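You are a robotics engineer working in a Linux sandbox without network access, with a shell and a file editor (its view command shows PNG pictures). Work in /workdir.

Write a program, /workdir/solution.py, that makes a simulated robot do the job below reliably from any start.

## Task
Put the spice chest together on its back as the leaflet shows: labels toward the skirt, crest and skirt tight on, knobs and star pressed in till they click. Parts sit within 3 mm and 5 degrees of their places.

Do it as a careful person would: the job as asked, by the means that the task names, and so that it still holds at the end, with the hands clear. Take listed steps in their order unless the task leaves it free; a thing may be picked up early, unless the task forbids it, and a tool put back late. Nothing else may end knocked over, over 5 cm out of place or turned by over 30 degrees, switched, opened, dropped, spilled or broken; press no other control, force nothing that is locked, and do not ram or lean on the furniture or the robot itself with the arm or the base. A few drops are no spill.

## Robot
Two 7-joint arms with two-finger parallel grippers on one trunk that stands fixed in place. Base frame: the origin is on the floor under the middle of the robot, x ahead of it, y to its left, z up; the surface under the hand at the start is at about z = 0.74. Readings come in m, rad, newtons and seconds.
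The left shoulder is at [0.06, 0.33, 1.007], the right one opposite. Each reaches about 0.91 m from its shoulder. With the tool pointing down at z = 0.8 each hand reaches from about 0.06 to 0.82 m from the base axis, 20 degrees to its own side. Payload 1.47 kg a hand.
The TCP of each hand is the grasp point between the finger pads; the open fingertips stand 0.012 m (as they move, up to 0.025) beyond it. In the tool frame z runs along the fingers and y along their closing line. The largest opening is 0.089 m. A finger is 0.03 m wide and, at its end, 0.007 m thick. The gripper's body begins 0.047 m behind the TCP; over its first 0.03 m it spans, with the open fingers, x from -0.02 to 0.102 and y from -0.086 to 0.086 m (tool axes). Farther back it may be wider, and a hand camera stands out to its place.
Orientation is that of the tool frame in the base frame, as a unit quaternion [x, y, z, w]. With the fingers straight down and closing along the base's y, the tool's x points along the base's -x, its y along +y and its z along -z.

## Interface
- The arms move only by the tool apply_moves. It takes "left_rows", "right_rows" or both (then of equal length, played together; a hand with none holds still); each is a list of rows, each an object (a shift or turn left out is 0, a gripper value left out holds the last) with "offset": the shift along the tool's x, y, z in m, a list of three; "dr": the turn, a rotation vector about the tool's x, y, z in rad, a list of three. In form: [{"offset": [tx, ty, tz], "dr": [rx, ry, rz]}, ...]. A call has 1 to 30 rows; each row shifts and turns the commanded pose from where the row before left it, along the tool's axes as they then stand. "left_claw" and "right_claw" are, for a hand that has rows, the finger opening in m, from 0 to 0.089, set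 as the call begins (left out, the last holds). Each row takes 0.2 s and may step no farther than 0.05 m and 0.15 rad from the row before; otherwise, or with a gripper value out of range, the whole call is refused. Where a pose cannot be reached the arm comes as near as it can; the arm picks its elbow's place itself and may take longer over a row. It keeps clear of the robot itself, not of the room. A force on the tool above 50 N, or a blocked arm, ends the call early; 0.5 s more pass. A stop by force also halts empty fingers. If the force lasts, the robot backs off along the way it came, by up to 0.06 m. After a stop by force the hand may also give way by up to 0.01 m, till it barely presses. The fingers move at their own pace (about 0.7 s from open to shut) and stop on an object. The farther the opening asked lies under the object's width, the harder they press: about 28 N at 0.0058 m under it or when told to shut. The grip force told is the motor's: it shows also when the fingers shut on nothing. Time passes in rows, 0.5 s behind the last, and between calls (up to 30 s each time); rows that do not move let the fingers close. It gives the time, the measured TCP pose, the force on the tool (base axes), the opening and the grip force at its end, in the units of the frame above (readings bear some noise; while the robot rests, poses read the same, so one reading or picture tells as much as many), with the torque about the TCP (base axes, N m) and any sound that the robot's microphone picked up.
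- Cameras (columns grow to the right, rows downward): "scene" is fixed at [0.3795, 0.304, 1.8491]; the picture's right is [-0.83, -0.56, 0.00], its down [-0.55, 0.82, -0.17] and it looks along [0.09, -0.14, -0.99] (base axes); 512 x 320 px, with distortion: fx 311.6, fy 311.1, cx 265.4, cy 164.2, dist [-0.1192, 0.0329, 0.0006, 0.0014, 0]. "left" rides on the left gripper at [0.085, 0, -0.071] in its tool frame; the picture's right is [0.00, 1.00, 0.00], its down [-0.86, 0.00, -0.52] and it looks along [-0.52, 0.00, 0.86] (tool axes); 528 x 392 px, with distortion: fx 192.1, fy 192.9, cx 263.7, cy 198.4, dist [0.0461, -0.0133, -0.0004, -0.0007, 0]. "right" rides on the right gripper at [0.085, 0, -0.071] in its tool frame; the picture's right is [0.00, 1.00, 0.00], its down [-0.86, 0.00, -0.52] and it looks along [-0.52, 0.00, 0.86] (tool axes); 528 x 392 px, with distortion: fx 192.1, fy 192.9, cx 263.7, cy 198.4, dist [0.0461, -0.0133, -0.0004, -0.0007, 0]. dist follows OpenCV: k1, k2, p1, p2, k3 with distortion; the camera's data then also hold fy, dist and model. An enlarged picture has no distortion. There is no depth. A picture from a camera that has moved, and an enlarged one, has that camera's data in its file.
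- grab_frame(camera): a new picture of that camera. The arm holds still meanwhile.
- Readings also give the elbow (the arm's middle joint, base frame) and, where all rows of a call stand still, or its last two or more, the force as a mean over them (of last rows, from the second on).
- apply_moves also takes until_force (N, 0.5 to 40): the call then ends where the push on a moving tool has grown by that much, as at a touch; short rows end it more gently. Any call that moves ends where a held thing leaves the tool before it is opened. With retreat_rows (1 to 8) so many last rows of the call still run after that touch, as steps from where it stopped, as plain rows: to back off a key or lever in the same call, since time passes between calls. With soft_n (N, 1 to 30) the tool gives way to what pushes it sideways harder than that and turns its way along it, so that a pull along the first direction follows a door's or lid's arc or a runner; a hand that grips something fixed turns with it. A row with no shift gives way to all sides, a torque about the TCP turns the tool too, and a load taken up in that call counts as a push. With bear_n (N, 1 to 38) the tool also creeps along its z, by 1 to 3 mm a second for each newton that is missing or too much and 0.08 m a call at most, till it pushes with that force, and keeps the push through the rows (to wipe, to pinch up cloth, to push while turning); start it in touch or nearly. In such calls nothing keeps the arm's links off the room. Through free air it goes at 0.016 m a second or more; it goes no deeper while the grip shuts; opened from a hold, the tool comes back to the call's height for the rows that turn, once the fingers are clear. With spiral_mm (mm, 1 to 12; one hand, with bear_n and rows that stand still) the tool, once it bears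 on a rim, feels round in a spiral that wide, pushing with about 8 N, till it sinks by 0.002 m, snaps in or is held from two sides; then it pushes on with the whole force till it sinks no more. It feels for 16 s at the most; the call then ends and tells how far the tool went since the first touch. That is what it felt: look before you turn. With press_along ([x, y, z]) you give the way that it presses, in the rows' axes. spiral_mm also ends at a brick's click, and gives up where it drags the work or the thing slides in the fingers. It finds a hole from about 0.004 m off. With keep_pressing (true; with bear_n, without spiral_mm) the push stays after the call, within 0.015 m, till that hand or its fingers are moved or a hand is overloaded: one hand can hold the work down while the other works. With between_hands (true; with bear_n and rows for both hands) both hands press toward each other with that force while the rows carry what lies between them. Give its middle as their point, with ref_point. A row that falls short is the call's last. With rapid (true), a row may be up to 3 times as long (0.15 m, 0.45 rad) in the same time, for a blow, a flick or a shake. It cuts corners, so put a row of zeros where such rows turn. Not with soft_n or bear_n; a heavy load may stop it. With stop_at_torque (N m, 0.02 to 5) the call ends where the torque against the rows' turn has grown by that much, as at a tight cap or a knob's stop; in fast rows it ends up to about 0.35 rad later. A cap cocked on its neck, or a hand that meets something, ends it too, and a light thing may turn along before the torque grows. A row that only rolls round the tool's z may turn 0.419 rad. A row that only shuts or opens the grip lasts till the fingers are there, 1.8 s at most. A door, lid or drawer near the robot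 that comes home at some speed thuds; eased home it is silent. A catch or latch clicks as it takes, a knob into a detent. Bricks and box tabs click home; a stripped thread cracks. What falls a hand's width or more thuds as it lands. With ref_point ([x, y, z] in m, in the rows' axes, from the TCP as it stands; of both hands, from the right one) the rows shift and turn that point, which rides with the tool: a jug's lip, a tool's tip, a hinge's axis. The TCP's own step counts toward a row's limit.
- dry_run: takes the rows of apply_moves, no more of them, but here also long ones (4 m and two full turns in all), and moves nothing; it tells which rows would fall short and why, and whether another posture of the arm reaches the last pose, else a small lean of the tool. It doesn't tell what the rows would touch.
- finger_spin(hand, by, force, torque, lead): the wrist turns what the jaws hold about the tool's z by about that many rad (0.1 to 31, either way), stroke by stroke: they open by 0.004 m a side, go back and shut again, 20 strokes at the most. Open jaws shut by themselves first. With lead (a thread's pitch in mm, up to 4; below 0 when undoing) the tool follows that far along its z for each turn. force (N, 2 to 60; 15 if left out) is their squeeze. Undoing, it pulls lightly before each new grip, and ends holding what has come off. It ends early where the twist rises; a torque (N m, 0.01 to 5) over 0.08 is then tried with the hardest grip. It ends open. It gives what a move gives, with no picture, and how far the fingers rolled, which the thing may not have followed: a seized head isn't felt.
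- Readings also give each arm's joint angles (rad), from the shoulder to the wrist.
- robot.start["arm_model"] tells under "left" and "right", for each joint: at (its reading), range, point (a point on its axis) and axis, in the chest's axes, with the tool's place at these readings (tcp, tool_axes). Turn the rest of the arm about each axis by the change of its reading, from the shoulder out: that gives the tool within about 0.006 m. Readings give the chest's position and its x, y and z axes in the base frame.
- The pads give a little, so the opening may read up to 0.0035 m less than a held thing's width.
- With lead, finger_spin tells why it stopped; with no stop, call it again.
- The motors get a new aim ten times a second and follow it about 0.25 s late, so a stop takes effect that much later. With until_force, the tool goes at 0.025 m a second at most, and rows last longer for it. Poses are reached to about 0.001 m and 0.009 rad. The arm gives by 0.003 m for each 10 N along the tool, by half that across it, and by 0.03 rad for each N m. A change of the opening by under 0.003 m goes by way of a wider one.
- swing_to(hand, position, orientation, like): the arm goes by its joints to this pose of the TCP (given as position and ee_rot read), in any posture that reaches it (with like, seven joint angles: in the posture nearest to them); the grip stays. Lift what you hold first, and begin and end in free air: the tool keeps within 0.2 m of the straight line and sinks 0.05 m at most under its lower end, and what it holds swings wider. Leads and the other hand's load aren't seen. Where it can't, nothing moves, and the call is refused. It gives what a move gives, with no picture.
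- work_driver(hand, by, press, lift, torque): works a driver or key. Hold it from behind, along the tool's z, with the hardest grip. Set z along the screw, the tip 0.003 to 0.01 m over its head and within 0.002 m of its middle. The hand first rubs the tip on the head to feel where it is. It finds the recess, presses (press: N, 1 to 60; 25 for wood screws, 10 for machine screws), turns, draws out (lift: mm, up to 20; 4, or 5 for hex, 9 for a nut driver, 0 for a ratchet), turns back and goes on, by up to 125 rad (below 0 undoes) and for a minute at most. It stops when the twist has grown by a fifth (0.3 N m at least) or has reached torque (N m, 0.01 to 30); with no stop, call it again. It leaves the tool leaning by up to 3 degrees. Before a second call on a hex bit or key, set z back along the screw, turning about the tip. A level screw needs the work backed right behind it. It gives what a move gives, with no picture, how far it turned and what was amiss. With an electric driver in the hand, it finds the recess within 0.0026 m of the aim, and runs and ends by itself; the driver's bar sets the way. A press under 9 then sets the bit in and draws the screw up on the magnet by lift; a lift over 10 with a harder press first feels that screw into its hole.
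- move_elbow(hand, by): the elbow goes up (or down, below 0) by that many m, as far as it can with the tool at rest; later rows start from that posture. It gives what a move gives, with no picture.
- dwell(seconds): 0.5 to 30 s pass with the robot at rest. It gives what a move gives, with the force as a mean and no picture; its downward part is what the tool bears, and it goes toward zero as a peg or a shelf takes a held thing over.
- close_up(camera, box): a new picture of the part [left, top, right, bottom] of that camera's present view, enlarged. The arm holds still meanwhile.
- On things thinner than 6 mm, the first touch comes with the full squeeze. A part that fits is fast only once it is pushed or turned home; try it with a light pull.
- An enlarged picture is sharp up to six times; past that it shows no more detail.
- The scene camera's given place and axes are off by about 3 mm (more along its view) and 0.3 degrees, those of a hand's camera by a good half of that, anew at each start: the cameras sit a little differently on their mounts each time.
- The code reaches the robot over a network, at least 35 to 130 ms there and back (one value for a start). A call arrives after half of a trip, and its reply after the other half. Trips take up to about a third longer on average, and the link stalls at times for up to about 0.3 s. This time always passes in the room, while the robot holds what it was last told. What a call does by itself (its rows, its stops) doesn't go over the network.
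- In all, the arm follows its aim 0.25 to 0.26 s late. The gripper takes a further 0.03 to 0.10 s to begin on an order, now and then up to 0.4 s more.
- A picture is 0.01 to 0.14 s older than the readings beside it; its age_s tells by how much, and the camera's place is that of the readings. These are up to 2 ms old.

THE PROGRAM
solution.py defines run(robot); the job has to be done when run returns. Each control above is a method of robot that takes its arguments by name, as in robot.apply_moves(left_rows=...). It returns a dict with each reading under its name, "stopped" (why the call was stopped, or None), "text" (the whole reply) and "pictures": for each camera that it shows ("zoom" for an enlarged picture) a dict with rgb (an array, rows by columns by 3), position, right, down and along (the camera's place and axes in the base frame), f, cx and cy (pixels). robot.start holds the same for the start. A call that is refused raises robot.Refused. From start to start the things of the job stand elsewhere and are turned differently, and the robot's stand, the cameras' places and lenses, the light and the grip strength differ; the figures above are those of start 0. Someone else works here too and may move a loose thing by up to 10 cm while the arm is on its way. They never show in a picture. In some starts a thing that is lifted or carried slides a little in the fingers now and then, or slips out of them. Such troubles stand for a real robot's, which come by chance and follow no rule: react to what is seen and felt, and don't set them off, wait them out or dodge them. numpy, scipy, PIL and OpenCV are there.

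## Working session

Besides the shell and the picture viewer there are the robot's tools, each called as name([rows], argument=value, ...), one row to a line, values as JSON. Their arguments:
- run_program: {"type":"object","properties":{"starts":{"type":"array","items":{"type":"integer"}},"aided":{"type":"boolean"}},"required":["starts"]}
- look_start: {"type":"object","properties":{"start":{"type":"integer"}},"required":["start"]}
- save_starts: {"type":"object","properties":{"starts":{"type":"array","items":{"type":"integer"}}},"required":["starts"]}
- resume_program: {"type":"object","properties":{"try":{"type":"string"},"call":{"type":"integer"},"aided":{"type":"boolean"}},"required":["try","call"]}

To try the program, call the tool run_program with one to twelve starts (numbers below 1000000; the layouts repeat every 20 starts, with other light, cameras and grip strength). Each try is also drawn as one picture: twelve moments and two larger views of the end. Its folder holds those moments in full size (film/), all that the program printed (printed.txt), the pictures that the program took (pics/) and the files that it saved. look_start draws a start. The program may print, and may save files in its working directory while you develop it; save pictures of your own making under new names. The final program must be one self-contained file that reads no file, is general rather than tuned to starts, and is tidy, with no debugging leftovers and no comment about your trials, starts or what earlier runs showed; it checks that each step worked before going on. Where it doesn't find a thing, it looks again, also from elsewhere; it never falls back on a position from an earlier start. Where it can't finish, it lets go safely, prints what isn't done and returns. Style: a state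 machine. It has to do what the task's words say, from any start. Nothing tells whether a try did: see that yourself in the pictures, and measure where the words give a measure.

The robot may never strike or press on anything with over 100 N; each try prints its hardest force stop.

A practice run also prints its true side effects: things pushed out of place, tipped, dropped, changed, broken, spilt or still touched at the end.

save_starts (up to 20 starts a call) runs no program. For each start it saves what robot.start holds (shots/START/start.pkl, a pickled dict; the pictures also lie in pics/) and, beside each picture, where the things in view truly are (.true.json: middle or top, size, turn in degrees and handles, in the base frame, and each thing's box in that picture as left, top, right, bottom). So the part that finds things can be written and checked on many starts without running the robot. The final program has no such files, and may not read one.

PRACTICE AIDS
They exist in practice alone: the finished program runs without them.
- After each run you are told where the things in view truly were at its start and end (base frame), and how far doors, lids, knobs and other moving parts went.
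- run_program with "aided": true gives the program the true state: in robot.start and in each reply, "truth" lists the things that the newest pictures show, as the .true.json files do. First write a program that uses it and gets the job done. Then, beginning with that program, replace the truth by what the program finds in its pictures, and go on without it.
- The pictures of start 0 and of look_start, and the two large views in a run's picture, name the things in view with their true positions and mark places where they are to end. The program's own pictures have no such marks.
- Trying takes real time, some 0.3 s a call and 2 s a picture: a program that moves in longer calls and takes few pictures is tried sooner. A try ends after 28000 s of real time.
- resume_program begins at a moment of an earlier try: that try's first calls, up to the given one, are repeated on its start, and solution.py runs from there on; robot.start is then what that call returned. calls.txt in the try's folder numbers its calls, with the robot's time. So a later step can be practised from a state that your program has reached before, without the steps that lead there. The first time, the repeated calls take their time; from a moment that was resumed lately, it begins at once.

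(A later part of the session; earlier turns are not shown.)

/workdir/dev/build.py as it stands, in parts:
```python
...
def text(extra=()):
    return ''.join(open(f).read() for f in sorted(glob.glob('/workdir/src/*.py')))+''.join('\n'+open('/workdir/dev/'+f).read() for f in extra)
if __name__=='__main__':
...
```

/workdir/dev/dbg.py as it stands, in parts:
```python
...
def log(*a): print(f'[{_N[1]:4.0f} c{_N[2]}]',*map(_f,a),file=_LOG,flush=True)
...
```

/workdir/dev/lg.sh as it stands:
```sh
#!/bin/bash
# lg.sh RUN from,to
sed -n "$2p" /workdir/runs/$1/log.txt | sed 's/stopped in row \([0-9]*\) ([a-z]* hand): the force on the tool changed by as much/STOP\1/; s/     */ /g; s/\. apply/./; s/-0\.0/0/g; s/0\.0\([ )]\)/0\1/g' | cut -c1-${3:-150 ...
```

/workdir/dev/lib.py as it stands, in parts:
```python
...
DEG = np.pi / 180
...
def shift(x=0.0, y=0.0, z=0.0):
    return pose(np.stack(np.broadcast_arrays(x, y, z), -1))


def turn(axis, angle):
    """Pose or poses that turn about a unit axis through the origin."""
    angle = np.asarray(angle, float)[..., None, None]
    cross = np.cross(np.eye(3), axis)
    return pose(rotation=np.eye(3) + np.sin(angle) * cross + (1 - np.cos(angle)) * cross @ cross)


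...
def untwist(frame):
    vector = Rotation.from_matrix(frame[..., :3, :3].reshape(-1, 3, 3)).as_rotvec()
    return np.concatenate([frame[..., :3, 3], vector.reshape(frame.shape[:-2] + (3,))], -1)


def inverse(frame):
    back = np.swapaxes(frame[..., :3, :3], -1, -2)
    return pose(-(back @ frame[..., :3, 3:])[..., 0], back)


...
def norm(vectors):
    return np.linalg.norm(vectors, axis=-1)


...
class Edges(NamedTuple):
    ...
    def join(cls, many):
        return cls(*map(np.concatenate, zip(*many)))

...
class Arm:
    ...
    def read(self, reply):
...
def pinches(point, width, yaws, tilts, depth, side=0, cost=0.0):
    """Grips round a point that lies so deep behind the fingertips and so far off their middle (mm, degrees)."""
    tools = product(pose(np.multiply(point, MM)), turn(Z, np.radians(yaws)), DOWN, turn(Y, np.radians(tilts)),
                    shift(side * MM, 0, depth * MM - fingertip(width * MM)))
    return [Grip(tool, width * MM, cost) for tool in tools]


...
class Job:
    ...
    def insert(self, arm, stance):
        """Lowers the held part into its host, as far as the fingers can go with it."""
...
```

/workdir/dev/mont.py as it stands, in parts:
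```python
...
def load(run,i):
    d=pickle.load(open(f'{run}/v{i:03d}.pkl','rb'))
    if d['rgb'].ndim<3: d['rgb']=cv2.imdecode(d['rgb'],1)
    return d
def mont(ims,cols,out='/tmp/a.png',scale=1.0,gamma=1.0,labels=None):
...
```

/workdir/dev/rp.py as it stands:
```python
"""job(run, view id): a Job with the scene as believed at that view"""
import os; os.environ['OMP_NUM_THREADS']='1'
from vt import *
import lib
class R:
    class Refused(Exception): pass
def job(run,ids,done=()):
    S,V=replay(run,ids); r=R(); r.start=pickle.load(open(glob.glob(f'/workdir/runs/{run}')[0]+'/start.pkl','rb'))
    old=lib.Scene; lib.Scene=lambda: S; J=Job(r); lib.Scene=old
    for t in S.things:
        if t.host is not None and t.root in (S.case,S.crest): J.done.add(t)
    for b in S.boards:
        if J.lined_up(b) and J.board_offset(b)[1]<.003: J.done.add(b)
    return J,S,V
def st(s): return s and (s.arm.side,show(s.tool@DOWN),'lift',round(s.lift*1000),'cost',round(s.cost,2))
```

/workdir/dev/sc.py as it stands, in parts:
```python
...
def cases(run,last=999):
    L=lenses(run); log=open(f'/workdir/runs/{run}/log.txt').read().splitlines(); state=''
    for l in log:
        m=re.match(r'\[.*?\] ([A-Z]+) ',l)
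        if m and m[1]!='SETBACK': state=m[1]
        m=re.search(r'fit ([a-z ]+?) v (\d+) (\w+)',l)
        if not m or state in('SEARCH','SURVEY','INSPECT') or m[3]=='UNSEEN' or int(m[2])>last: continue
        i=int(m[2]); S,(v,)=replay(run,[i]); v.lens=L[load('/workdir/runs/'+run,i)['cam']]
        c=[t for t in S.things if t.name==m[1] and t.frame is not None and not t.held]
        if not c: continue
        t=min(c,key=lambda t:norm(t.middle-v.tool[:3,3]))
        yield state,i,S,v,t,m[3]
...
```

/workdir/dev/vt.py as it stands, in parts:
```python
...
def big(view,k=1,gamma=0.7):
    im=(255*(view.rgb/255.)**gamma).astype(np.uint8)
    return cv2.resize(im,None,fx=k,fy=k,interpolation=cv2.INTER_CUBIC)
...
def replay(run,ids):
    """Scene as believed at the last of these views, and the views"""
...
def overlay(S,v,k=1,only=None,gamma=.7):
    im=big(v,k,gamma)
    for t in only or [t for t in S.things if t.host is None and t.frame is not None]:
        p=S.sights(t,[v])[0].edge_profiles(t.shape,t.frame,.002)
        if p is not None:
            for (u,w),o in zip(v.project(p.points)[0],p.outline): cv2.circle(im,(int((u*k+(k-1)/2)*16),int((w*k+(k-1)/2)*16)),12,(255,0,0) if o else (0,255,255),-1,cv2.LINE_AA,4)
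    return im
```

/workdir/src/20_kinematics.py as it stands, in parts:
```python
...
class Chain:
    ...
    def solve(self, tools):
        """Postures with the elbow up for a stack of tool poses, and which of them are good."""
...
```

```bash
cd /workdir; dev/lg.sh 019_start18 5,72 165
```

```text
[  41 c24] APPROACH crest
[  75 c28] trk crest v 12 ok 0.80 0.92 (-0.5 0.5 0.7 0 0 0)
[  75 c28] GRIP crest l tool (580.7 341.5 765.0 -82.9 0) lift 0.00 open 71.00 cost 1.55 table 
[  78 c29] . l 8   F (-0.3 -0.3 -0.6) T (0 0.1 -0.2) w 71.00 off (0.2 2.2 0.4)
[  79 c30] . l 1   F (0.1 -0.1 0.4) T (0.1 0.3 0.2) w 56.10 off (0 1.3 0.2)
[  81 c31] . l 3 stopped in row 3 (left hand): the held thing left the tool; the comman  F (-0.7 -0.3 -0.4) T (0.1 0.2 -0.4) w 0.10 off (-0.4 -0.9 22.2)
[  81 c31] SETBACK crest : the left arm was stopped: stopped in row 3 (left hand): the held thing left the tool; the commanded pose is now the measured one
[  81 c31] RECOVER crest
[  82 c32] SETBACK crest : it has slipped out of the fingers
[  82 c32] SEARCH crest
[  88 c36] found crest (609.5 344.6 740.1 96.8 0)
[  88 c36] APPROACH crest
[  95 c39] trk crest v 15 ok 0.79 0.92 (-0.2 0.1 0.8 0 0 0)
[  95 c39] GRIP crest l tool (581.6 341.1 765.0 -83.3 0) lift 0.00 open 71.00 cost 1.55 table 
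[  98 c40] . l 8   F (0.6 -0.4 -0.4) T (-0.2 0.2 0.2) w 71.10 off (-0.3 0.5 0.6)
[  99 c41] . l 1   F (-0.5 0.2 -0.2) T (-0.3 -0.2 0.2) w 56.20 off (-0.3 0.5 0.4)
[ 100 c42] CARRY crest
[ 107 c46] hand crest v 16 ok 0.78 0.92 (-1.2 0.7 0 0.1 0.1 -0.1) lean 0.06
[ 107 c46] PLACE crest l tool (608.1 494.3 764.5 -134.9 0.2) lift 0.00 open 71.00 cost 1.55 table 
[ 110 c47] . l 7   F (-1.2 -0.5 2.2) T (0.5 0.9 0.2) w 56.20 off (-0.2 0.1 0.6)
[ 112 c50] trk case v 17 UNSEEN
[ 112 c50] trk crest v 17 ok 0.80 0.92 (0.4 0.1 0.6 0 0 0.1)
[ 112 c50] APPROACH case
[ 117 c54] trk case v 18 ok 0.88 0.86 (-0.2 0.6 0.8 0 0 0.1)
[ 117 c54] GRIP case l tool (639.4 61.9 794.9 171.2 0) lift 0.00 open 29.80 cost 0.00 table 
[ 120 c55] . l 12   F (0.5 -0.8 0) T (-0.2 0.2 -0.1) w 29.60 off (-0.7 0.4 0.2)
[ 121 c56] . l 1   F (0 -1.0 0.7) T (0 3.9 -0.6) w 14.80 off (-1.1 0.3 0.1)
[ 122 c57] CARRY case
[ 132 c60] loaded swing (-0.5 -0.1 0.6 0 -0.4 0 0.2) (0 0)
[ 134 c63] hand case v 19 ok 0.84 0.77 (0.1 -0.3 -0.2 0.5 0 0.1) lean 0.72
[ 134 c63] PLACE case l tool (636.2 255.9 794.8 -15.1 0.5) lift 0.00 open 21.80 cost 0.00 table GOAL
[ 136 c64] . l 7   F (0.6 -0.7 -4.0) T (1.8 -2.0 0.2) w 14.80 off (-0.8 -0.1 0.3)
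[ 139 c67] trk case v 20 ok 0.83 0.88 (-0.2 0.2 0 0 0 -0.3)
[ 139 c67] APPROACH long divider
[ 144 c70] trk rack v 21 ok 0.75 0.66 (0.6 -0.5 0 0 0 0)
[ 144 c70] fit long divider v 21 ok 0.87 0.88 (-0.3 0.1 -0.1 0 0 0)
[ 144 c70] GRIP long divider l tool (800.9 432.7 797.7 92.4 17.4) lift 0.00 open 28.07 cost 1.24 table 
[ 148 c71] . l 14   F (0.5 0.4 -0.5) T (0 -0.2 -0.1) w 27.80 off (-0.4 -0.2 0.4)
[ 150 c72] . l 1   F (-2.8 0 -0.3) T (0.3 6.6 -0.3) w 6.50 off (-1.7 0 0.1)
[ 152 c73] CARRY long divider
[ 160 c77] hand long divider v 22 ok 0.84 0.64 (0 -0.1 0.6 0 0 -0.1) lean 0.21
[ 160 c78] trk case v 23 ok 0.86 0.88 (-0.5 0.3 -0.1 0 0 0)
[ 160 c78] PLACE long divider l tool (617.1 201.3 795.9 -15.2 15.0) lift 0.00 open 13.00 cost 0.03 case GOAL
[ 163 c79] . l 7   F (0.1 0.8 -0.1) T (-0.3 -0.4 -0.2) w 6.00 off (-0.8 -1.1 57.1)
[ 168 c80] . l 24   F (-0.4 -0.1 2.4) T (-0.3 -1.3 -0.3) w 6.00 off (0.7 0.4 50.3)
[ 169 c81] . l 3   F (-4.1 -0.3 4.6) T (-1.6 -3.7 -1.1) w 6.00 off (0.6 0.9 46.4)
[ 169 c81] SETBACK long divider : one end is caught on the rim
[ 169 c81] RECOVER long divider
[ 170 c82] SEARCH long divider
[ 178 c86] CARRY long divider
[ 178 c86] SETBACK long divider : there is no way to put it down
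[ 178 c86] RECOVER long divider
[ 178 c86] SEARCH long divider
[ 185 c90] CARRY long divider
[ 187 c92] hand long divider v 28 ok 0.78 0.63 (0.2 0 1.1 0 0 0) lean 0.14
[ 187 c93] trk case v 29 ok 0.87 0.88 (-0.1 -0.1 0.1 0 0 0)
[ 187 c93] PLACE long divider l tool (616.3 201.7 794.4 -15.1 14.9) lift 0.00 open 13.00 cost 0.03 case GOAL
[ 190 c94] . l 7   F (-0.5 0.1 -0.4) T (-0.1 -0.3 0.1) w 6.00 off (-0.1 0.5 57.0)
[ 195 c95] . l 24   F (-0.1 0 -1.0) T (0.2 -0.5 -0.2) w 6.00 off (-0.3 0.4 49.7)
[ 196 c96] . l 3 STOP3  F (-0.9 -0.7 0.2) T (0.2 -0.9 0.3) w 6.00 off (0 1.2 48.5)
[ 196 c97] fit case v 30 ok 0.88 0.82 (-1.1 -0.4 0.1 0 0 0.2)
[ 198 c98] . l 10 STOP4  F (1.6 -0.6 0.3) T (0.2 -0.1 0.5) w 6.00 off (-0.3 0.3 42.2)
[ 203 c99] . l 24   F (0.1 -0.3 0.2) T (-0.4 0.4 0.1) w 6.00 off (-0.7 0.5 40.1)
[ 205 c100] . l 9 STOP4  F (-1.9 -0.2 1.6) T (-0.3 -0.9 -0.2) w 6.00 off (0 0.4 35.7)
[ 210 c101] . l 24   F (-2.2 0.9 3.9) T (-0.8 -2.9 -0.2) w 6.00 off (-1.6 0.5 35.1)
[ 211 c102] . l 7 STOP3  F (-2.4 0.7 2.2) T (-0.4 -2.1 -0.1) w 6.00 off (-1.5 0.5 35.2)
[ 217 c103] . l 24   F (-2.6 -0.1 8.2) T (-0.4 -0.1 -0.1) w 6.00 off (0 0.9 35.0)
[ 218 c104] . l 7 STOP3  F (-0.7 0.6 3.2) T (-0.5 -1.7 -0.2) w 6.00 off (-0.3 1.4 35.3)
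```

```bash
cd /workdir; dev/lg.sh 019_start28 44,100 150; grep -h gaps runs/019_*/log.txt | awk '{$1=$2=$3="";print}' | sed 's/gaps//; s/^ *//' | tr '\n' ';' | cut -c1-2200
```

```text
[ 158 c77] trk case v 24 ok 0.68 0.91 (-0.6 -0.4 -1.0 0 0 -0.1)
[ 158 c77] APPROACH long divider
[ 165 c80] trk rack v 25 ok 0.71 0.74 (0.6 0.2 -0.1 0 0 0)
[ 165 c80] fit long divider v 25 ok 0.79 0.80 (-0.5 -0.1 -0.1 0 0 0)
[ 165 c80] GRIP long divider l tool (800.4 384.6 797.9 89.9 9.0) lift 0.00 open 28.07 cost 1.18 table 
[ 169 c81] . l 13   F (0.4 -0.9 0.5) T (-0.1 -0.1 0.3) w 27.60 off (0.7 -0.4 -1.2)
[ 171 c82] . l 1   F (-5.8 -0.6 0.9) T (-0.1 6.8 0.5) w 6.20 off (-0.7 -0.5 -1.2)
[ 172 c83] CARRY long divider
[ 174 c84] . l 3 stopped in row 3 (left hand): the held thing left the tool; the comman  F (0.8 -0.2 3.8) T (0.3 0.6 0.1) w 0.00 off (233.9 201.0 129.
[ 174 c84] SETBACK long divider : the left arm was stopped: stopped in row 3 (left hand): the held thing left the tool; the commanded pose is now the 
[ 174 c84] RECOVER long divider
[ 176 c85] SETBACK long divider : it has slipped out of the fingers
[ 176 c85] SEARCH long divider
[ 182 c90] found long divider (803.6 384.7 747.6 90.1 0)
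[ 182 c90] fit long divider v 27 BAD 0.00 0.00 (0 0 0 0 0 0)
[ 182 c90] APPROACH long divider
[ 191 c94] trk long divider v 28 ok 0.75 0.79 (-0.6 0.9 0 0 0 -0.1)
[ 191 c94] GRIP long divider l tool (799.2 384.0 798.0 -90 9.0) lift 0.00 open 28.07 cost 1.16 table 
[ 196 c95] . l 13   F (-0.1 -0.4 0.4) T (0.1 0 0.2) w 27.90 off (0.6 -0.5 0.5)
[ 197 c96] . l 1   F (5.0 0.4 0.3) T (0 5.4 -0.1) w 6.20 off (-0.3 -0.4 0.3)
[ 198 c97] CARRY long divider
[ 200 c98] . l 2 stopped in row 2 (left hand): the held thing left the tool; the comman  F (0.1 -0.9 2.3) T (0.3 0.1 0.1) w 0.00 off (227.5 201.1 88.7
[ 200 c98] SETBACK long divider : the left arm was stopped: stopped in row 2 (left hand): the held thing left the tool; the commanded pose is now the 
[ 200 c98] RECOVER long divider
[ 201 c99] SETBACK long divider : it has slipped out of the fingers
[ 201 c99] SEARCH long divider
[ 207 c104] found long divider (803.0 385.2 747.2 90.1 0)
[ 207 c104] fit long divider v 30 BAD 0.47 -0.91 (0 0.1 -1.3 0.2 0.1 0.2)
[ 207 c104] APPROACH long divider
[ 216 c108] trk long divider v 31 ok 0.76 0.84 (-1.5 0.5 0 0 0 -0.1)
[ 216 c108] GRIP long divider l tool (799.0 383.7 797.7 -90 9.0) lift 0.00 open 28.07 cost 1.16 table 
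[ 220 c109] . l 13   F (-0.2 0.8 -1.0) T (0 0 0.1) w 28.10 off (-0.2 0.1 0.7)
[ 222 c110] . l 1   F (5.4 1.2 -0.2) T (-1.5 4.9 0.3) w 6.40 off (-0.1 0 1.1)
[ 223 c111] CARRY long divider
[ 225 c112] . l 2 stopped in row 2 (left hand): the held thing left the tool; the comman  F (-0.6 0 4.4) T (0.1 0 0.1) w 0.00 off (235.8 200.3 118.9)
[ 225 c112] SETBACK long divider : the left arm was stopped: stopped in row 2 (left hand): the held thing left the tool; the commanded pose is now the
[ 225 c112] RECOVER long divider
[ 226 c113] SETBACK long divider : it has slipped out of the fingers
[ 226 c113] SEARCH long divider
[ 232 c118] found long divider (802.7 384.5 747.5 90 0)
[ 232 c118] fit long divider v 33 BAD 0.44 -0.91 (0 0.1 -0.8 -0.1 -0.1 -0.1)
[ 232 c118] APPROACH long divider
[ 241 c122] trk long divider v 34 ok 0.77 0.89 (0.7 -1.1 0.1 0 0 0)
[ 241 c122] GRIP long divider l tool (800.2 385.2 798.0 -90 9.0) lift 0.00 open 28.07 cost 1.18 table 
[ 245 c123] . l 12   F (-1.5 0.4 -0.9) T (0.1 0.1 0.1) w 28.20 off (0.4 0 -1.3)
[ 246 c124] . l 1   F (3.1 -0.3 -0.7) T (-0.1 5.9 0.1) w 6.60 off (-1.0 0.4 -1.3)
[ 247 c125] CARRY long divider
[ 253 c128] hand long divider v 35 ok 0.84 0.70 (0.4 -0.1 -10.8 0 -0.1 -0.1) lean 0.21
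[ 253 c129] trk case v 36 ok 0.71 0.91 (0.1 -0.2 -0.1 0 0 0.1)
[ 253 c129] PLACE long divider l tool (572.0 184.3 805.3 0.1 0.1) lift 0.00 open 13.00 cost 0.00 case GOAL
[ 256 c130] . l 5   F (0.2 0.5 -0.6) T (-0.2 0.3 -0.5) w 5.80 off (0.4 -0.4 56.8)
[ 262 c131] . l 24   F (0.5 -1.5 0.1) T (-1.1 -0.1 -0.2) w 5.80 off (0.1 0.4 50.3)
[ 263 c132] . l 3   F (0.7 -0.6 0.2) T (-0.8 0.3 0.2) w 5.80 off (0.3 0.4 43.4)
[ 263 c133] fit case v 37 ok 0.79 0.78 (-1.3 0.2 0 0 0 0.2)
[ 266 c134] . l 10 stopped in row 10 (left hand): the force on the tool changed by as muc  F (0.6 -0.1 0.6) T (-0.1 0.1 -0.1) w 5.80 off (1.0 0.7 4.6)
[ 269 c137] trk case v 38 ok 0.68 0.80 (-1.3 0.6 -0.1 0 0 0.4)
[ 269 c137] fit long divider v 38 ok 0.59 0.95 (0.3 -0.2 0.1 0.1 -0.1 0.2)
(0.3 1.1 -0.4);(-0.2 1.5 -0.5) (-0.2 1.0 -0.0);(1.3 1.8 -0.4) (-0.2 1.0 -0.0);(1.3 1.8 -0.4) (-0.5 1.3 -0.1);(-0.0 1.0 0.3) (-0.5 1.3 -0.1);(0.5 -0.2 0.1) (0.1 1.3 0.0);(0.5 1.0 -0.3);(0.4 1.1 -0.3) (0.7 0.8 -0.1);(0.0 1.3 0.1) (1.2 1.3 -0.0);(0.0 1.3 0.1) (0.4 1.5 0.1);(0.0 1.4 -0.1) (0.4 1.5 0.1);(0.3 0.1 0.0) (0.1 0.6 -0.0);(1.0 0.7 0.2);(0.4 1.0 -0.1) (1.0 0.9 0.3);(-0.8 0.8 0.2);(-0.6 1.4 0.1) (0.3 0.9 -0.0);(-0.9 1.8 0.9) (0.7 1.5 0.2);(-0.9 1.8 0.9) (0.1 1.0 0.1);(-0.4 0.9 0.1) (0.1 1.0 0.1);(-0.7 0.1 0.2) (0.2 0.9 0.1);(0.1 1.0 0.0);(0.4 0.6 -0.1) (-0.2 1.1 0.1);(-0.3 2.2 0.5) (-0.2 1.1 0.1);(-0.3 2.2 0.5) (-0.2 1.4 0.0);(0.1 0.7 0.0) (-0.2 1.4 0.0);(0.4 0.6 0.1) (-0.6 1.0 0.1);(-0.1 1.1 -0.4);(-0.5 1.0 -0.3) (-0.4 0.8 0.1);(0.7 1.1 -0.3) (0.1 1.7 0.0);(0.7 1.1 -0.3) (-0.6 1.0 0.1);(0.0 0.8 -0.2) (-0.6 1.0 0.1);(-0.2 0.4 -0.1) (-0.3 0.4 -0.1);(-0.1 0.8 -0.2);(-0.6 0.3 -0.2) (-0.5 1.3 0.0);(-0.6 0.3 -0.2) (0.2 1.4 -0.1);(-0.0 0.8 0.3) (0.2 1.4 -0.1);(-0.0 0.8 0.3) (-0.4 1.4 0.1);(-0.0 1.0 -0.1) (-0.4 1.4 0.1);(-1.0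 -0.1 0.1) (-0.7 1.0 0.1);(-0.5 1.0 -0.0);(1.3 49.1 -0.0) (-0.5 1.1 -0.0);(0.3 1.0 -0.0) (-1.1 1.5 0.2);(0.6 1.3 -0.1) (-0.6 3.3 -0.6);(0.6 1.3 -0.1) (-0.5 1.2 -0.1);(-0.0 0.6 0.0) (-0.5 1.2 -0.1);(0.3 -0.1 0.0) (-0.3 1.1 0.0);(0.3 0.7 0.0);(0.4 1.2 -0.1) (-0.6 0.9 0.1);(0.3 -0.6 0.3) (-1.5 2.2 0.3);(0.3 -0.6 0.3) (-0.9 1.2 0.1);(-0.2 0.4 -0.0) (-0.9 1.2 0.1);(-0.1 -0.4 0.1) (-1.1 0.6 0.1);(-0.2 1.0 0.0);(0.3 1.0 -0.5) (0.2 0.8 -0.0);
```

```bash
cd /workdir; ls runs/019_start21 | grep -v "^v[0-9]"; ls runs/019_start21/film; python - <<'EOF'
import json
d=json.load(open('shots/1/pics/000_scene.true.json')); print([k for k in d]); 
for t in d['things']:
    if any(w in t['name'] for w in('case','crest','skirt')): print(t)
for k in d:
    if k!='things': print(k,str(d[k])[:900])
EOF
grep -i -n "squeez\|crest" runs/009_start14/log.txt | head -12 | cut -c1-200; ls runs
```

```text
calls.txt
film
film.png
log.txt
pics
printed.txt
scene1.pkl
solution.py
start.pkl
00_0s.png
01_28s.png
02_92s.png
03_117s.png
04_152s.png
05_190s.png
06_257s.png
07_321s.png
08_404s.png
09_503s.png
10_652s.png
11_800s.png
['time_s', 'things']
{'name': 'black spice chest case', 'centre': [0.615, 0.235, 0.771], 'size': [0.206, 0.13, 0.062], 'yaw': -90.0, 'tilt': 0, 'foot_top_z': [0.74, 0.802], 'box': [231, 135, 301, 200]}
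{'name': 'arched crest board', 'centre': [0.552, 0.502, 0.748], 'size': [0.206, 0.066, 0.016], 'yaw': 97.0, 'tilt': 0, 'foot_top_z': [0.74, 0.756], 'box': [192, 204, 241, 252]}
{'name': 'scalloped skirt board', 'centre': [0.448, 0.511, 0.748], 'size': [0.206, 0.046, 0.016], 'yaw': 83.0, 'tilt': 0, 'foot_top_z': [0.74, 0.756], 'box': [206, 235, 263, 277]}
time_s 0.0
67:[ 116.5 c100] squeezed 70.9 want 70.5 [-4.8, 0.2, 4.7] [-0.15, -0.13, 0.03]
90:[ 151.5 c129] squeezed 0.0 want 47.7 [-0.9, 0.3, 3.3] [0.09, 0.03, -0.01]
002_start4
003_start4
004_start4
005_start0
005_start11
005_start15
005_start2
006_start14
008_start14
009_start14
010_start14
010_start34
010_start54
011_start14
011_start34
011_start54
012_start114
012_start14
012_start74
012_start94
013_start0
014_start1
014_start10
014_start2
014_start3
014_start4
014_start5
014_start6
014_start7
014_start8
014_start9
015_start3
016_start14
016_start3
016_start9
017_start0
017_start14
017_start3
017_start9
018_start11
018_start12
018_start13
018_start15
019_start16
019_start17
019_start18
019_start19
019_start21
019_start22
019_start24
019_start25
019_start26
019_start27
019_start28
019_start30
```

View /workdir/runs/019_start21/film.png

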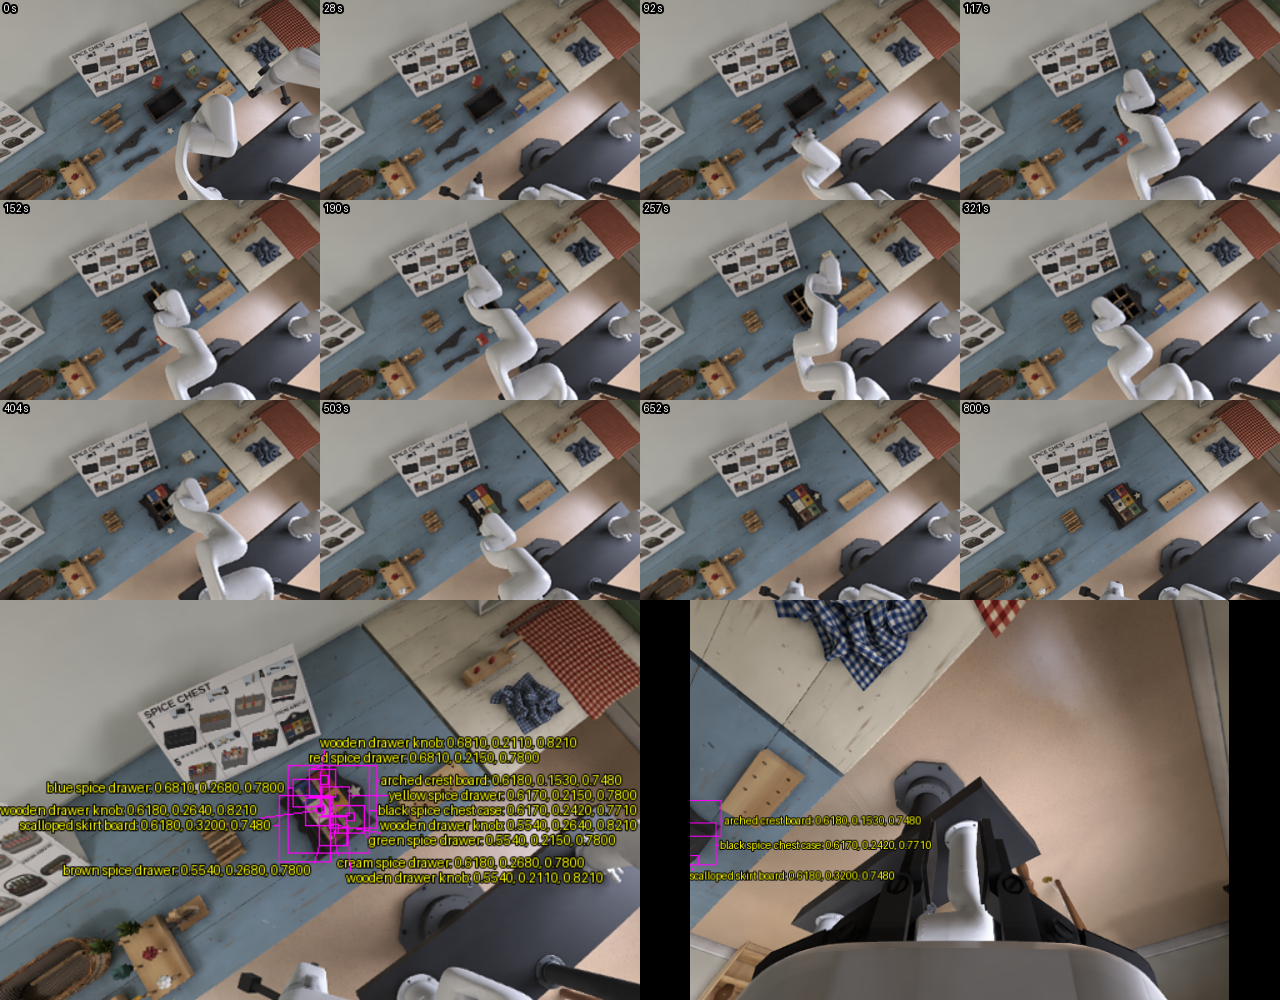

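```bash
cd /workdir/dev; cat ../src/20_kinematics.py | sed -n 6,70p; cat > /tmp/t7.py <<'EOF'
import sys; sys.path.insert(0,'/workdir/dev')
from rp import *
J,S,V=job('019_start28',[25]); a=J.rig.left
for y in (.385,.435):
  for dz in (0,.007,.014,.025):
    for pitch in (0,15,-15,30,-30):
        r=np.arange(0,14,.5); T=shift(.804,y,.748+dz)@turn(Y,-r*DEG)@turn(Z,np.pi/2)@pinches((0,0,41),6,0,pitch,15)[0].tool
        g=a.chain.solve(T)[1]; print((y,dz,pitch),r[g.argmax()] if g.any() else None,end='; ')
    print()
print(sorted({tuple(div(n)[:2]) for n in range(20)}))
for run in sorted(glob.glob('/workdir/runs/019_*')):
    L=open(run+'/log.txt').read(); out=[]
    for m in re.finditer(r'trk case v (\d+) ok.*\n(?:.*fit.*\n)*.*PLACE (long|short)',L):
        i=int(m[1]); S,(v,)=replay(run,[i+1]); S0,(w,)=replay(run,[i]); t=[t for t in w.truth if 'case' in t['name']][0]
        e=(inverse(S.case.frame)@np.r_[t['centre'],1])[:3]*1000-(0,0,31)
        held=[x for x in S0.things if x.held][0]; t=min((t for t in w.truth if 'divider' in t['name']),key=lambda t:norm(t['centre']-held.middle))
        e2=(inverse(held.frame)@np.r_[t['centre'],1])[:3]*1000-(0,0,28)
        out.append(f'{m[2][0]}{e.round(1)}{e2.round(1)}')
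    print(run[-2:],(untwist(w.lens.error)*1000).round(1) if out else '',' '.join(out[:3]))
EOF
python /tmp/t7.py
```

```text
class Chain:
    """Forward and inverse kinematics of one arm, for stacks of postures or poses."""

    JOINT_MARGIN = 0.15
    WRIST_REACH = 0.638

    def __init__(self, start, side):
        model = start['arm_model'][side]
        chest = pose(start['chest position'], np.transpose(start['chest axes']))
        self.at = np.array(model['at'])
        self.limits = np.array(model['range']).T
        self.points = place(chest, np.array(model['point']))
        self.axes = unit(rotate(chest, np.array(model['axis'])))
        axes = Rotation.from_matrix(np.transpose(model['tool_axes'])).as_matrix()
        self.tool = chest @ pose(model['tcp'], axes)
        self.shoulder = self.points[0]
        self.sense = np.sign(self.axes[0, 2])

    def forward(self, joints):
        """Tool poses, and the points and axes of all joints."""
        frame, points, axes = np.eye(4), [], []
        for i, (point, axis) in enumerate(zip(self.points, self.axes)):
            frame = frame @ pose(point) @ turn(axis, joints[..., i] - self.at[i]) @ pose(-point)
            points.append(frame[..., :3, :3] @ point + frame[..., :3, 3])
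            axes.append(frame[..., :3, :3] @ axis)
        return frame @ self.tool, np.stack(points, -2), np.stack(axes, -2)

    def stretch(self, tools):
        """Rough distance from the shoulder to the wrist, as a share of what the arm can span."""
        along = tools[..., :3, 2]
        flange = tools[..., :3, 3] - 0.247 * along - self.shoulder
        forearm = unit(flange) - 0.35 * Z
        outward = unit(forearm - np.sum(forearm * along, -1, keepdims=True) * along)
        return norm(flange - 0.076 * outward) / self.WRIST_REACH

    def solve(self, tools):
        """Postures with the elbow up for a stack of tool poses, and which of them are good."""
        offset = tools[:, :3, 3] - self.shoulder
        azimuth = np.arctan2(offset[:, 1], offset[:, 0])
        side = tools[:, :3, 1]
        yaw = np.arctan2(side[:, 0], -side[:, 1])
        outward = np.sum(tools[:, :2, 2] * unit(offset[:, :2]), -1)
        joints = np.zeros((len(tools), 7))
        joints[:, 0] = self.sense * azimuth
        joints[:, 3] = 1.2
        joints[:, 5] = 1.2 - 1.5 * np.arcsin(np.clip(outward, -1, 1))
        joints[:, 6] = -self.sense * wrap(yaw - azimuth)
        upright = np.array([0, 0, 0.5, 0, 0.15, 0, 0])
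        for step in range(22):
            tool, points, axes = self.forward(joints)
            spin = untwist(tools @ inverse(tool))[:, 3:]
            error = np.concatenate([tools[:, :3, 3] - tool[:, :3, 3], 0.3 * spin], -1)
            rows = np.concatenate([np.cross(axes, tool[:, None, :3, 3] - points), 0.3 * axes], -1)
            columns = np.swapaxes(rows, 1, 2)
            pull = -upright * joints * (step < 16)
            wanted = error[..., None] - columns @ pull[..., None]
            change = pull + (rows @ np.linalg.solve(columns @ rows + 1e-4 * np.eye(6), wanted))[..., 0]
            joints += change / np.maximum(1, np.abs(change).max(-1, keepdims=True) / 0.4)
        joints[:, 6] = wrap(joints[:, 6])
        inside = (joints > self.limits[0] + self.JOINT_MARGIN) & (joints < self.limits[1] - self.JOINT_MARGIN)
        span = norm(points[:, 4] - self.shoulder)
        good = (inside.all(-1) & (norm(error) < 0.5 * MM) & (span < self.WRIST_REACH) & (span > 0.19)
                & (np.abs(joints[:, 2]) < 0.9) & (np.abs(joints[:, 4]) < 1.9))
        return joints, good
(0.385, 0, 0) 6.5; (0.385, 0, 15) 6.5; (0.385, 0, -15) 8.5; (0.385, 0, 30) 8.0; (0.385, 0, -30) 12.5; 
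(0.385, 0.007, 0) 6.5; (0.385, 0.007, 15) 6.5; (0.385, 0.007, -15) 8.5; (0.385, 0.007, 30) 8.0; (0.385, 0.007, -30) 12.5; 
(0.385, 0.014, 0) 7.0; (0.385, 0.014, 15) 6.5; (0.385, 0.014, -15) 8.5; (0.385, 0.014, 30) 8.0; (0.385, 0.014, -30) 12.5; 
(0.385, 0.025, 0) 7.0; (0.385, 0.025, 15) 6.5; (0.385, 0.025, -15) 8.5; (0.385, 0.025, 30) 8.0; (0.385, 0.025, -30) 12.5; 
(0.435, 0, 0) 7.5; (0.435, 0, 15) 6.5; (0.435, 0, -15) 10.5; (0.435, 0, 30) 7.0; (0.435, 0, -30) None; 
(0.435, 0.007, 0) 8.0; (0.435, 0.007, 15) 6.5; (0.435, 0.007, -15) 10.5; (0.435, 0.007, 30) 7.0; (0.435, 0.007, -30) None; 
(0.435, 0.014, 0) 8.0; (0.435, 0.014, 15) 6.5; (0.435, 0.014, -15) 10.5; (0.435, 0.014, 30) 7.0; (0.435, 0.014, -30) None; 
(0.435, 0.025, 0) 8.0; (0.435, 0.025, 15) 7.0; (0.435, 0.025, -15) 11.0; (0.435, 0.025, 30) 7.0; (0.435, 0.025, -30) None; 
[(np.float64(0.604), np.float64(0.485)), (np.float64(0.654), np.float64(0.535)), (np.float64(0.704), np.float64(0.435)), (np.float64(0.704), np.float64(0.485)), (np.float64(0.704), np.float64(0.535)), (np.float64(0.754), np.float64(0.385)), (np.float64(0.754), np.float64(0.435)), (np.float64(0.754), np.float64(0.485)), (np.float64(0.754), np.float64(0.535)), (np.float64(0.754), np.float64(0.585)), (np.float64(0.804), np.float64(0.385)), (np.float64(0.804), np.float64(0.435))]
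16 [ 1.1  1.1 -0.1  3.6  3.3 -1.7] l[-0.2  0.2 -0.4][-0.2  0.7 -0.3] s[-0.2 -0.4 -0.4][0.5 0.4 0.3] s[ 0.5  0.1 -0.5][ 0.8  0.7 -0.8]
17 [-0.2  0.4 -3.2  3.9 -1.4 -4.2] l[-0.3  0.1  0.6][-1.2  0.5 -0.2] s[ 0.1 -0.4  0.6][-0.   0.3 -1.5] s[ 0.7 -0.3  0.4][-0.1  0.6 -2.1]
18 [-0.   0.5 -3.1 -1.   1.4 -0.8] l[-0.3 -0.7  0.1][ 1.2 -0.2 -7.7] l[0.1 0.1 0.6][ 1.5  0.1 -8.6] l[ 0.2 -0.5  0.5][  1.4  -0.4 -12.9]
19 [ 2.3  1.7 -1.1 -1.9  0.8  0.4] l[-0.2 -0.4  0.6][-0.1 -0.3  0.8] s[-0.7 -0.4  0.5][ 0.7 -0.4  0.1] s[0.5 0.1 0. ][0.5 0.  0.3]
21 [ 0.5  0.2  1.1 -0.7  1.4 -0.9] l[ 0.1 -0.5  1. ][0.6 0.  0.3] s[-0.3 -0.5  0.5][0.2 0.5 0.3] s[-0.1 -1.   0.2][0.7 0.7 0.4]
22 [-1.7  0.   0.  -2.4  0.6 -0.1] l[ 0.1 -0.3 -0.2][ 1.1 -0.1  0.3] s[-0.3  0.4 -0.1][ 1.6  0.3 -0. ] s[ 0.7 -0.8 -0.1][ 0.7  0.7 -1.6]
24 [-1.6  1.6 -0.1  0.4 -0.2  2.6] l[1.  0.  0.1][ 1.   0.4 -1.9] s[ 1.2 -0.2  0.1][1.4 0.6 0.7] s[-0.  -0.3  0.2][ 0.7  0.5 -0.3]
25 [ 1.4  1.  -1.7 -2.8  2.6 -1.3] l[-0.4  0.5  0.8][ 0.6  0.3 -0.6] s[-0.  -0.2  0.8][ 1.  -0.3  0.4] s[0.7 0.4 0.8][0.9 0.1 0.2]
26  
27 [ 1.8 -0.7  1.1 -2.4  0.1  1.3] l[-0.8  0.1  0.1][-1.7 -0.2 -1.6] s[ 0.4 -0.2  0.2][ 0.6 -0.3  0.3] s[-0.3 -0.3  0.2][0.3 0.3 0.2]
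28 [-0.5  1.1 -2.7  2.6 -0.7  2.6] l[ 0.3 -0.2  1.1][-1.5  0.3 -3.3] s[0.7 0.5 1.2][ 0.4 -0.2  0.4] s[0.1 0.3 1.2][ 1.1 -0.2  0.6]
30 [ 2.5  2.5  1.4  0.6  1.8 -0.2] l[-0.1  0.1  0.2][ 0.3  0.2 -1.3] s[-0.3  0.9  0.2][0.5 0.1 0.5] s[ 0.5 -0.3  0.3][ 0.3  0.2 -0. ]
```

```bash
cd /workdir/dev; cat > /tmp/t8.py <<'EOF'
import sys; sys.path.insert(0,'/workdir/dev')
from rp import *
ims=[];L=[]
for run,i in (('019_start18',22),('019_start18',28),('019_start28',35),('019_start27',None),('019_start22',-1),('019_start17',-2)):
    if i is None or i<0:
        ids=re.findall(r'hand (?:long|short) divider v (\d+)',open(f'/workdir/runs/{run}/log.txt').read()); i=int(ids[-i if i else 0])
    S,(v,)=replay(run,[i]); held=[x for x in S.things if x.held][0]
    im=overlay(S,v,1,[held]); raw=big(v); im[:,:230]=raw[:,150:380]; im[:,230:460]=overlay(S,v,1,[held])[:,150:380]; ims.append(im[:,:460]); L.append(f'{run[-2:]} {i}')
mont(ims,3,scale=1.1,labels=L)
EOF
python /tmp/t8.py; sed -n '/^def long_divider_shape/,/^CREST/p' ../src/30_shapes.py
```

```text
def long_divider_shape():
    teeth = [box(x, 3, (28, 56), 'wood') for x in ((-94, -35.3), 28.1, (35.3, 94))]
    return Shape([box(94, 3, (0, 28), 'wood')] + teeth, 4)


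def short_divider_shape():
    legs = [box((3.5 * s, 53 * s), 3, (0, 28), 'wood') for s in (-1, 1)]
    return Shape([box(53, 3, (28, 56), 'wood')] + legs, 3)


CREST_OUTLINE = [(0, 56), (5, 55.4), (10, 53.9), (20, 49), (40, 35), (50, 29), (60, 25), (68, 24), (80, 26.3),
```

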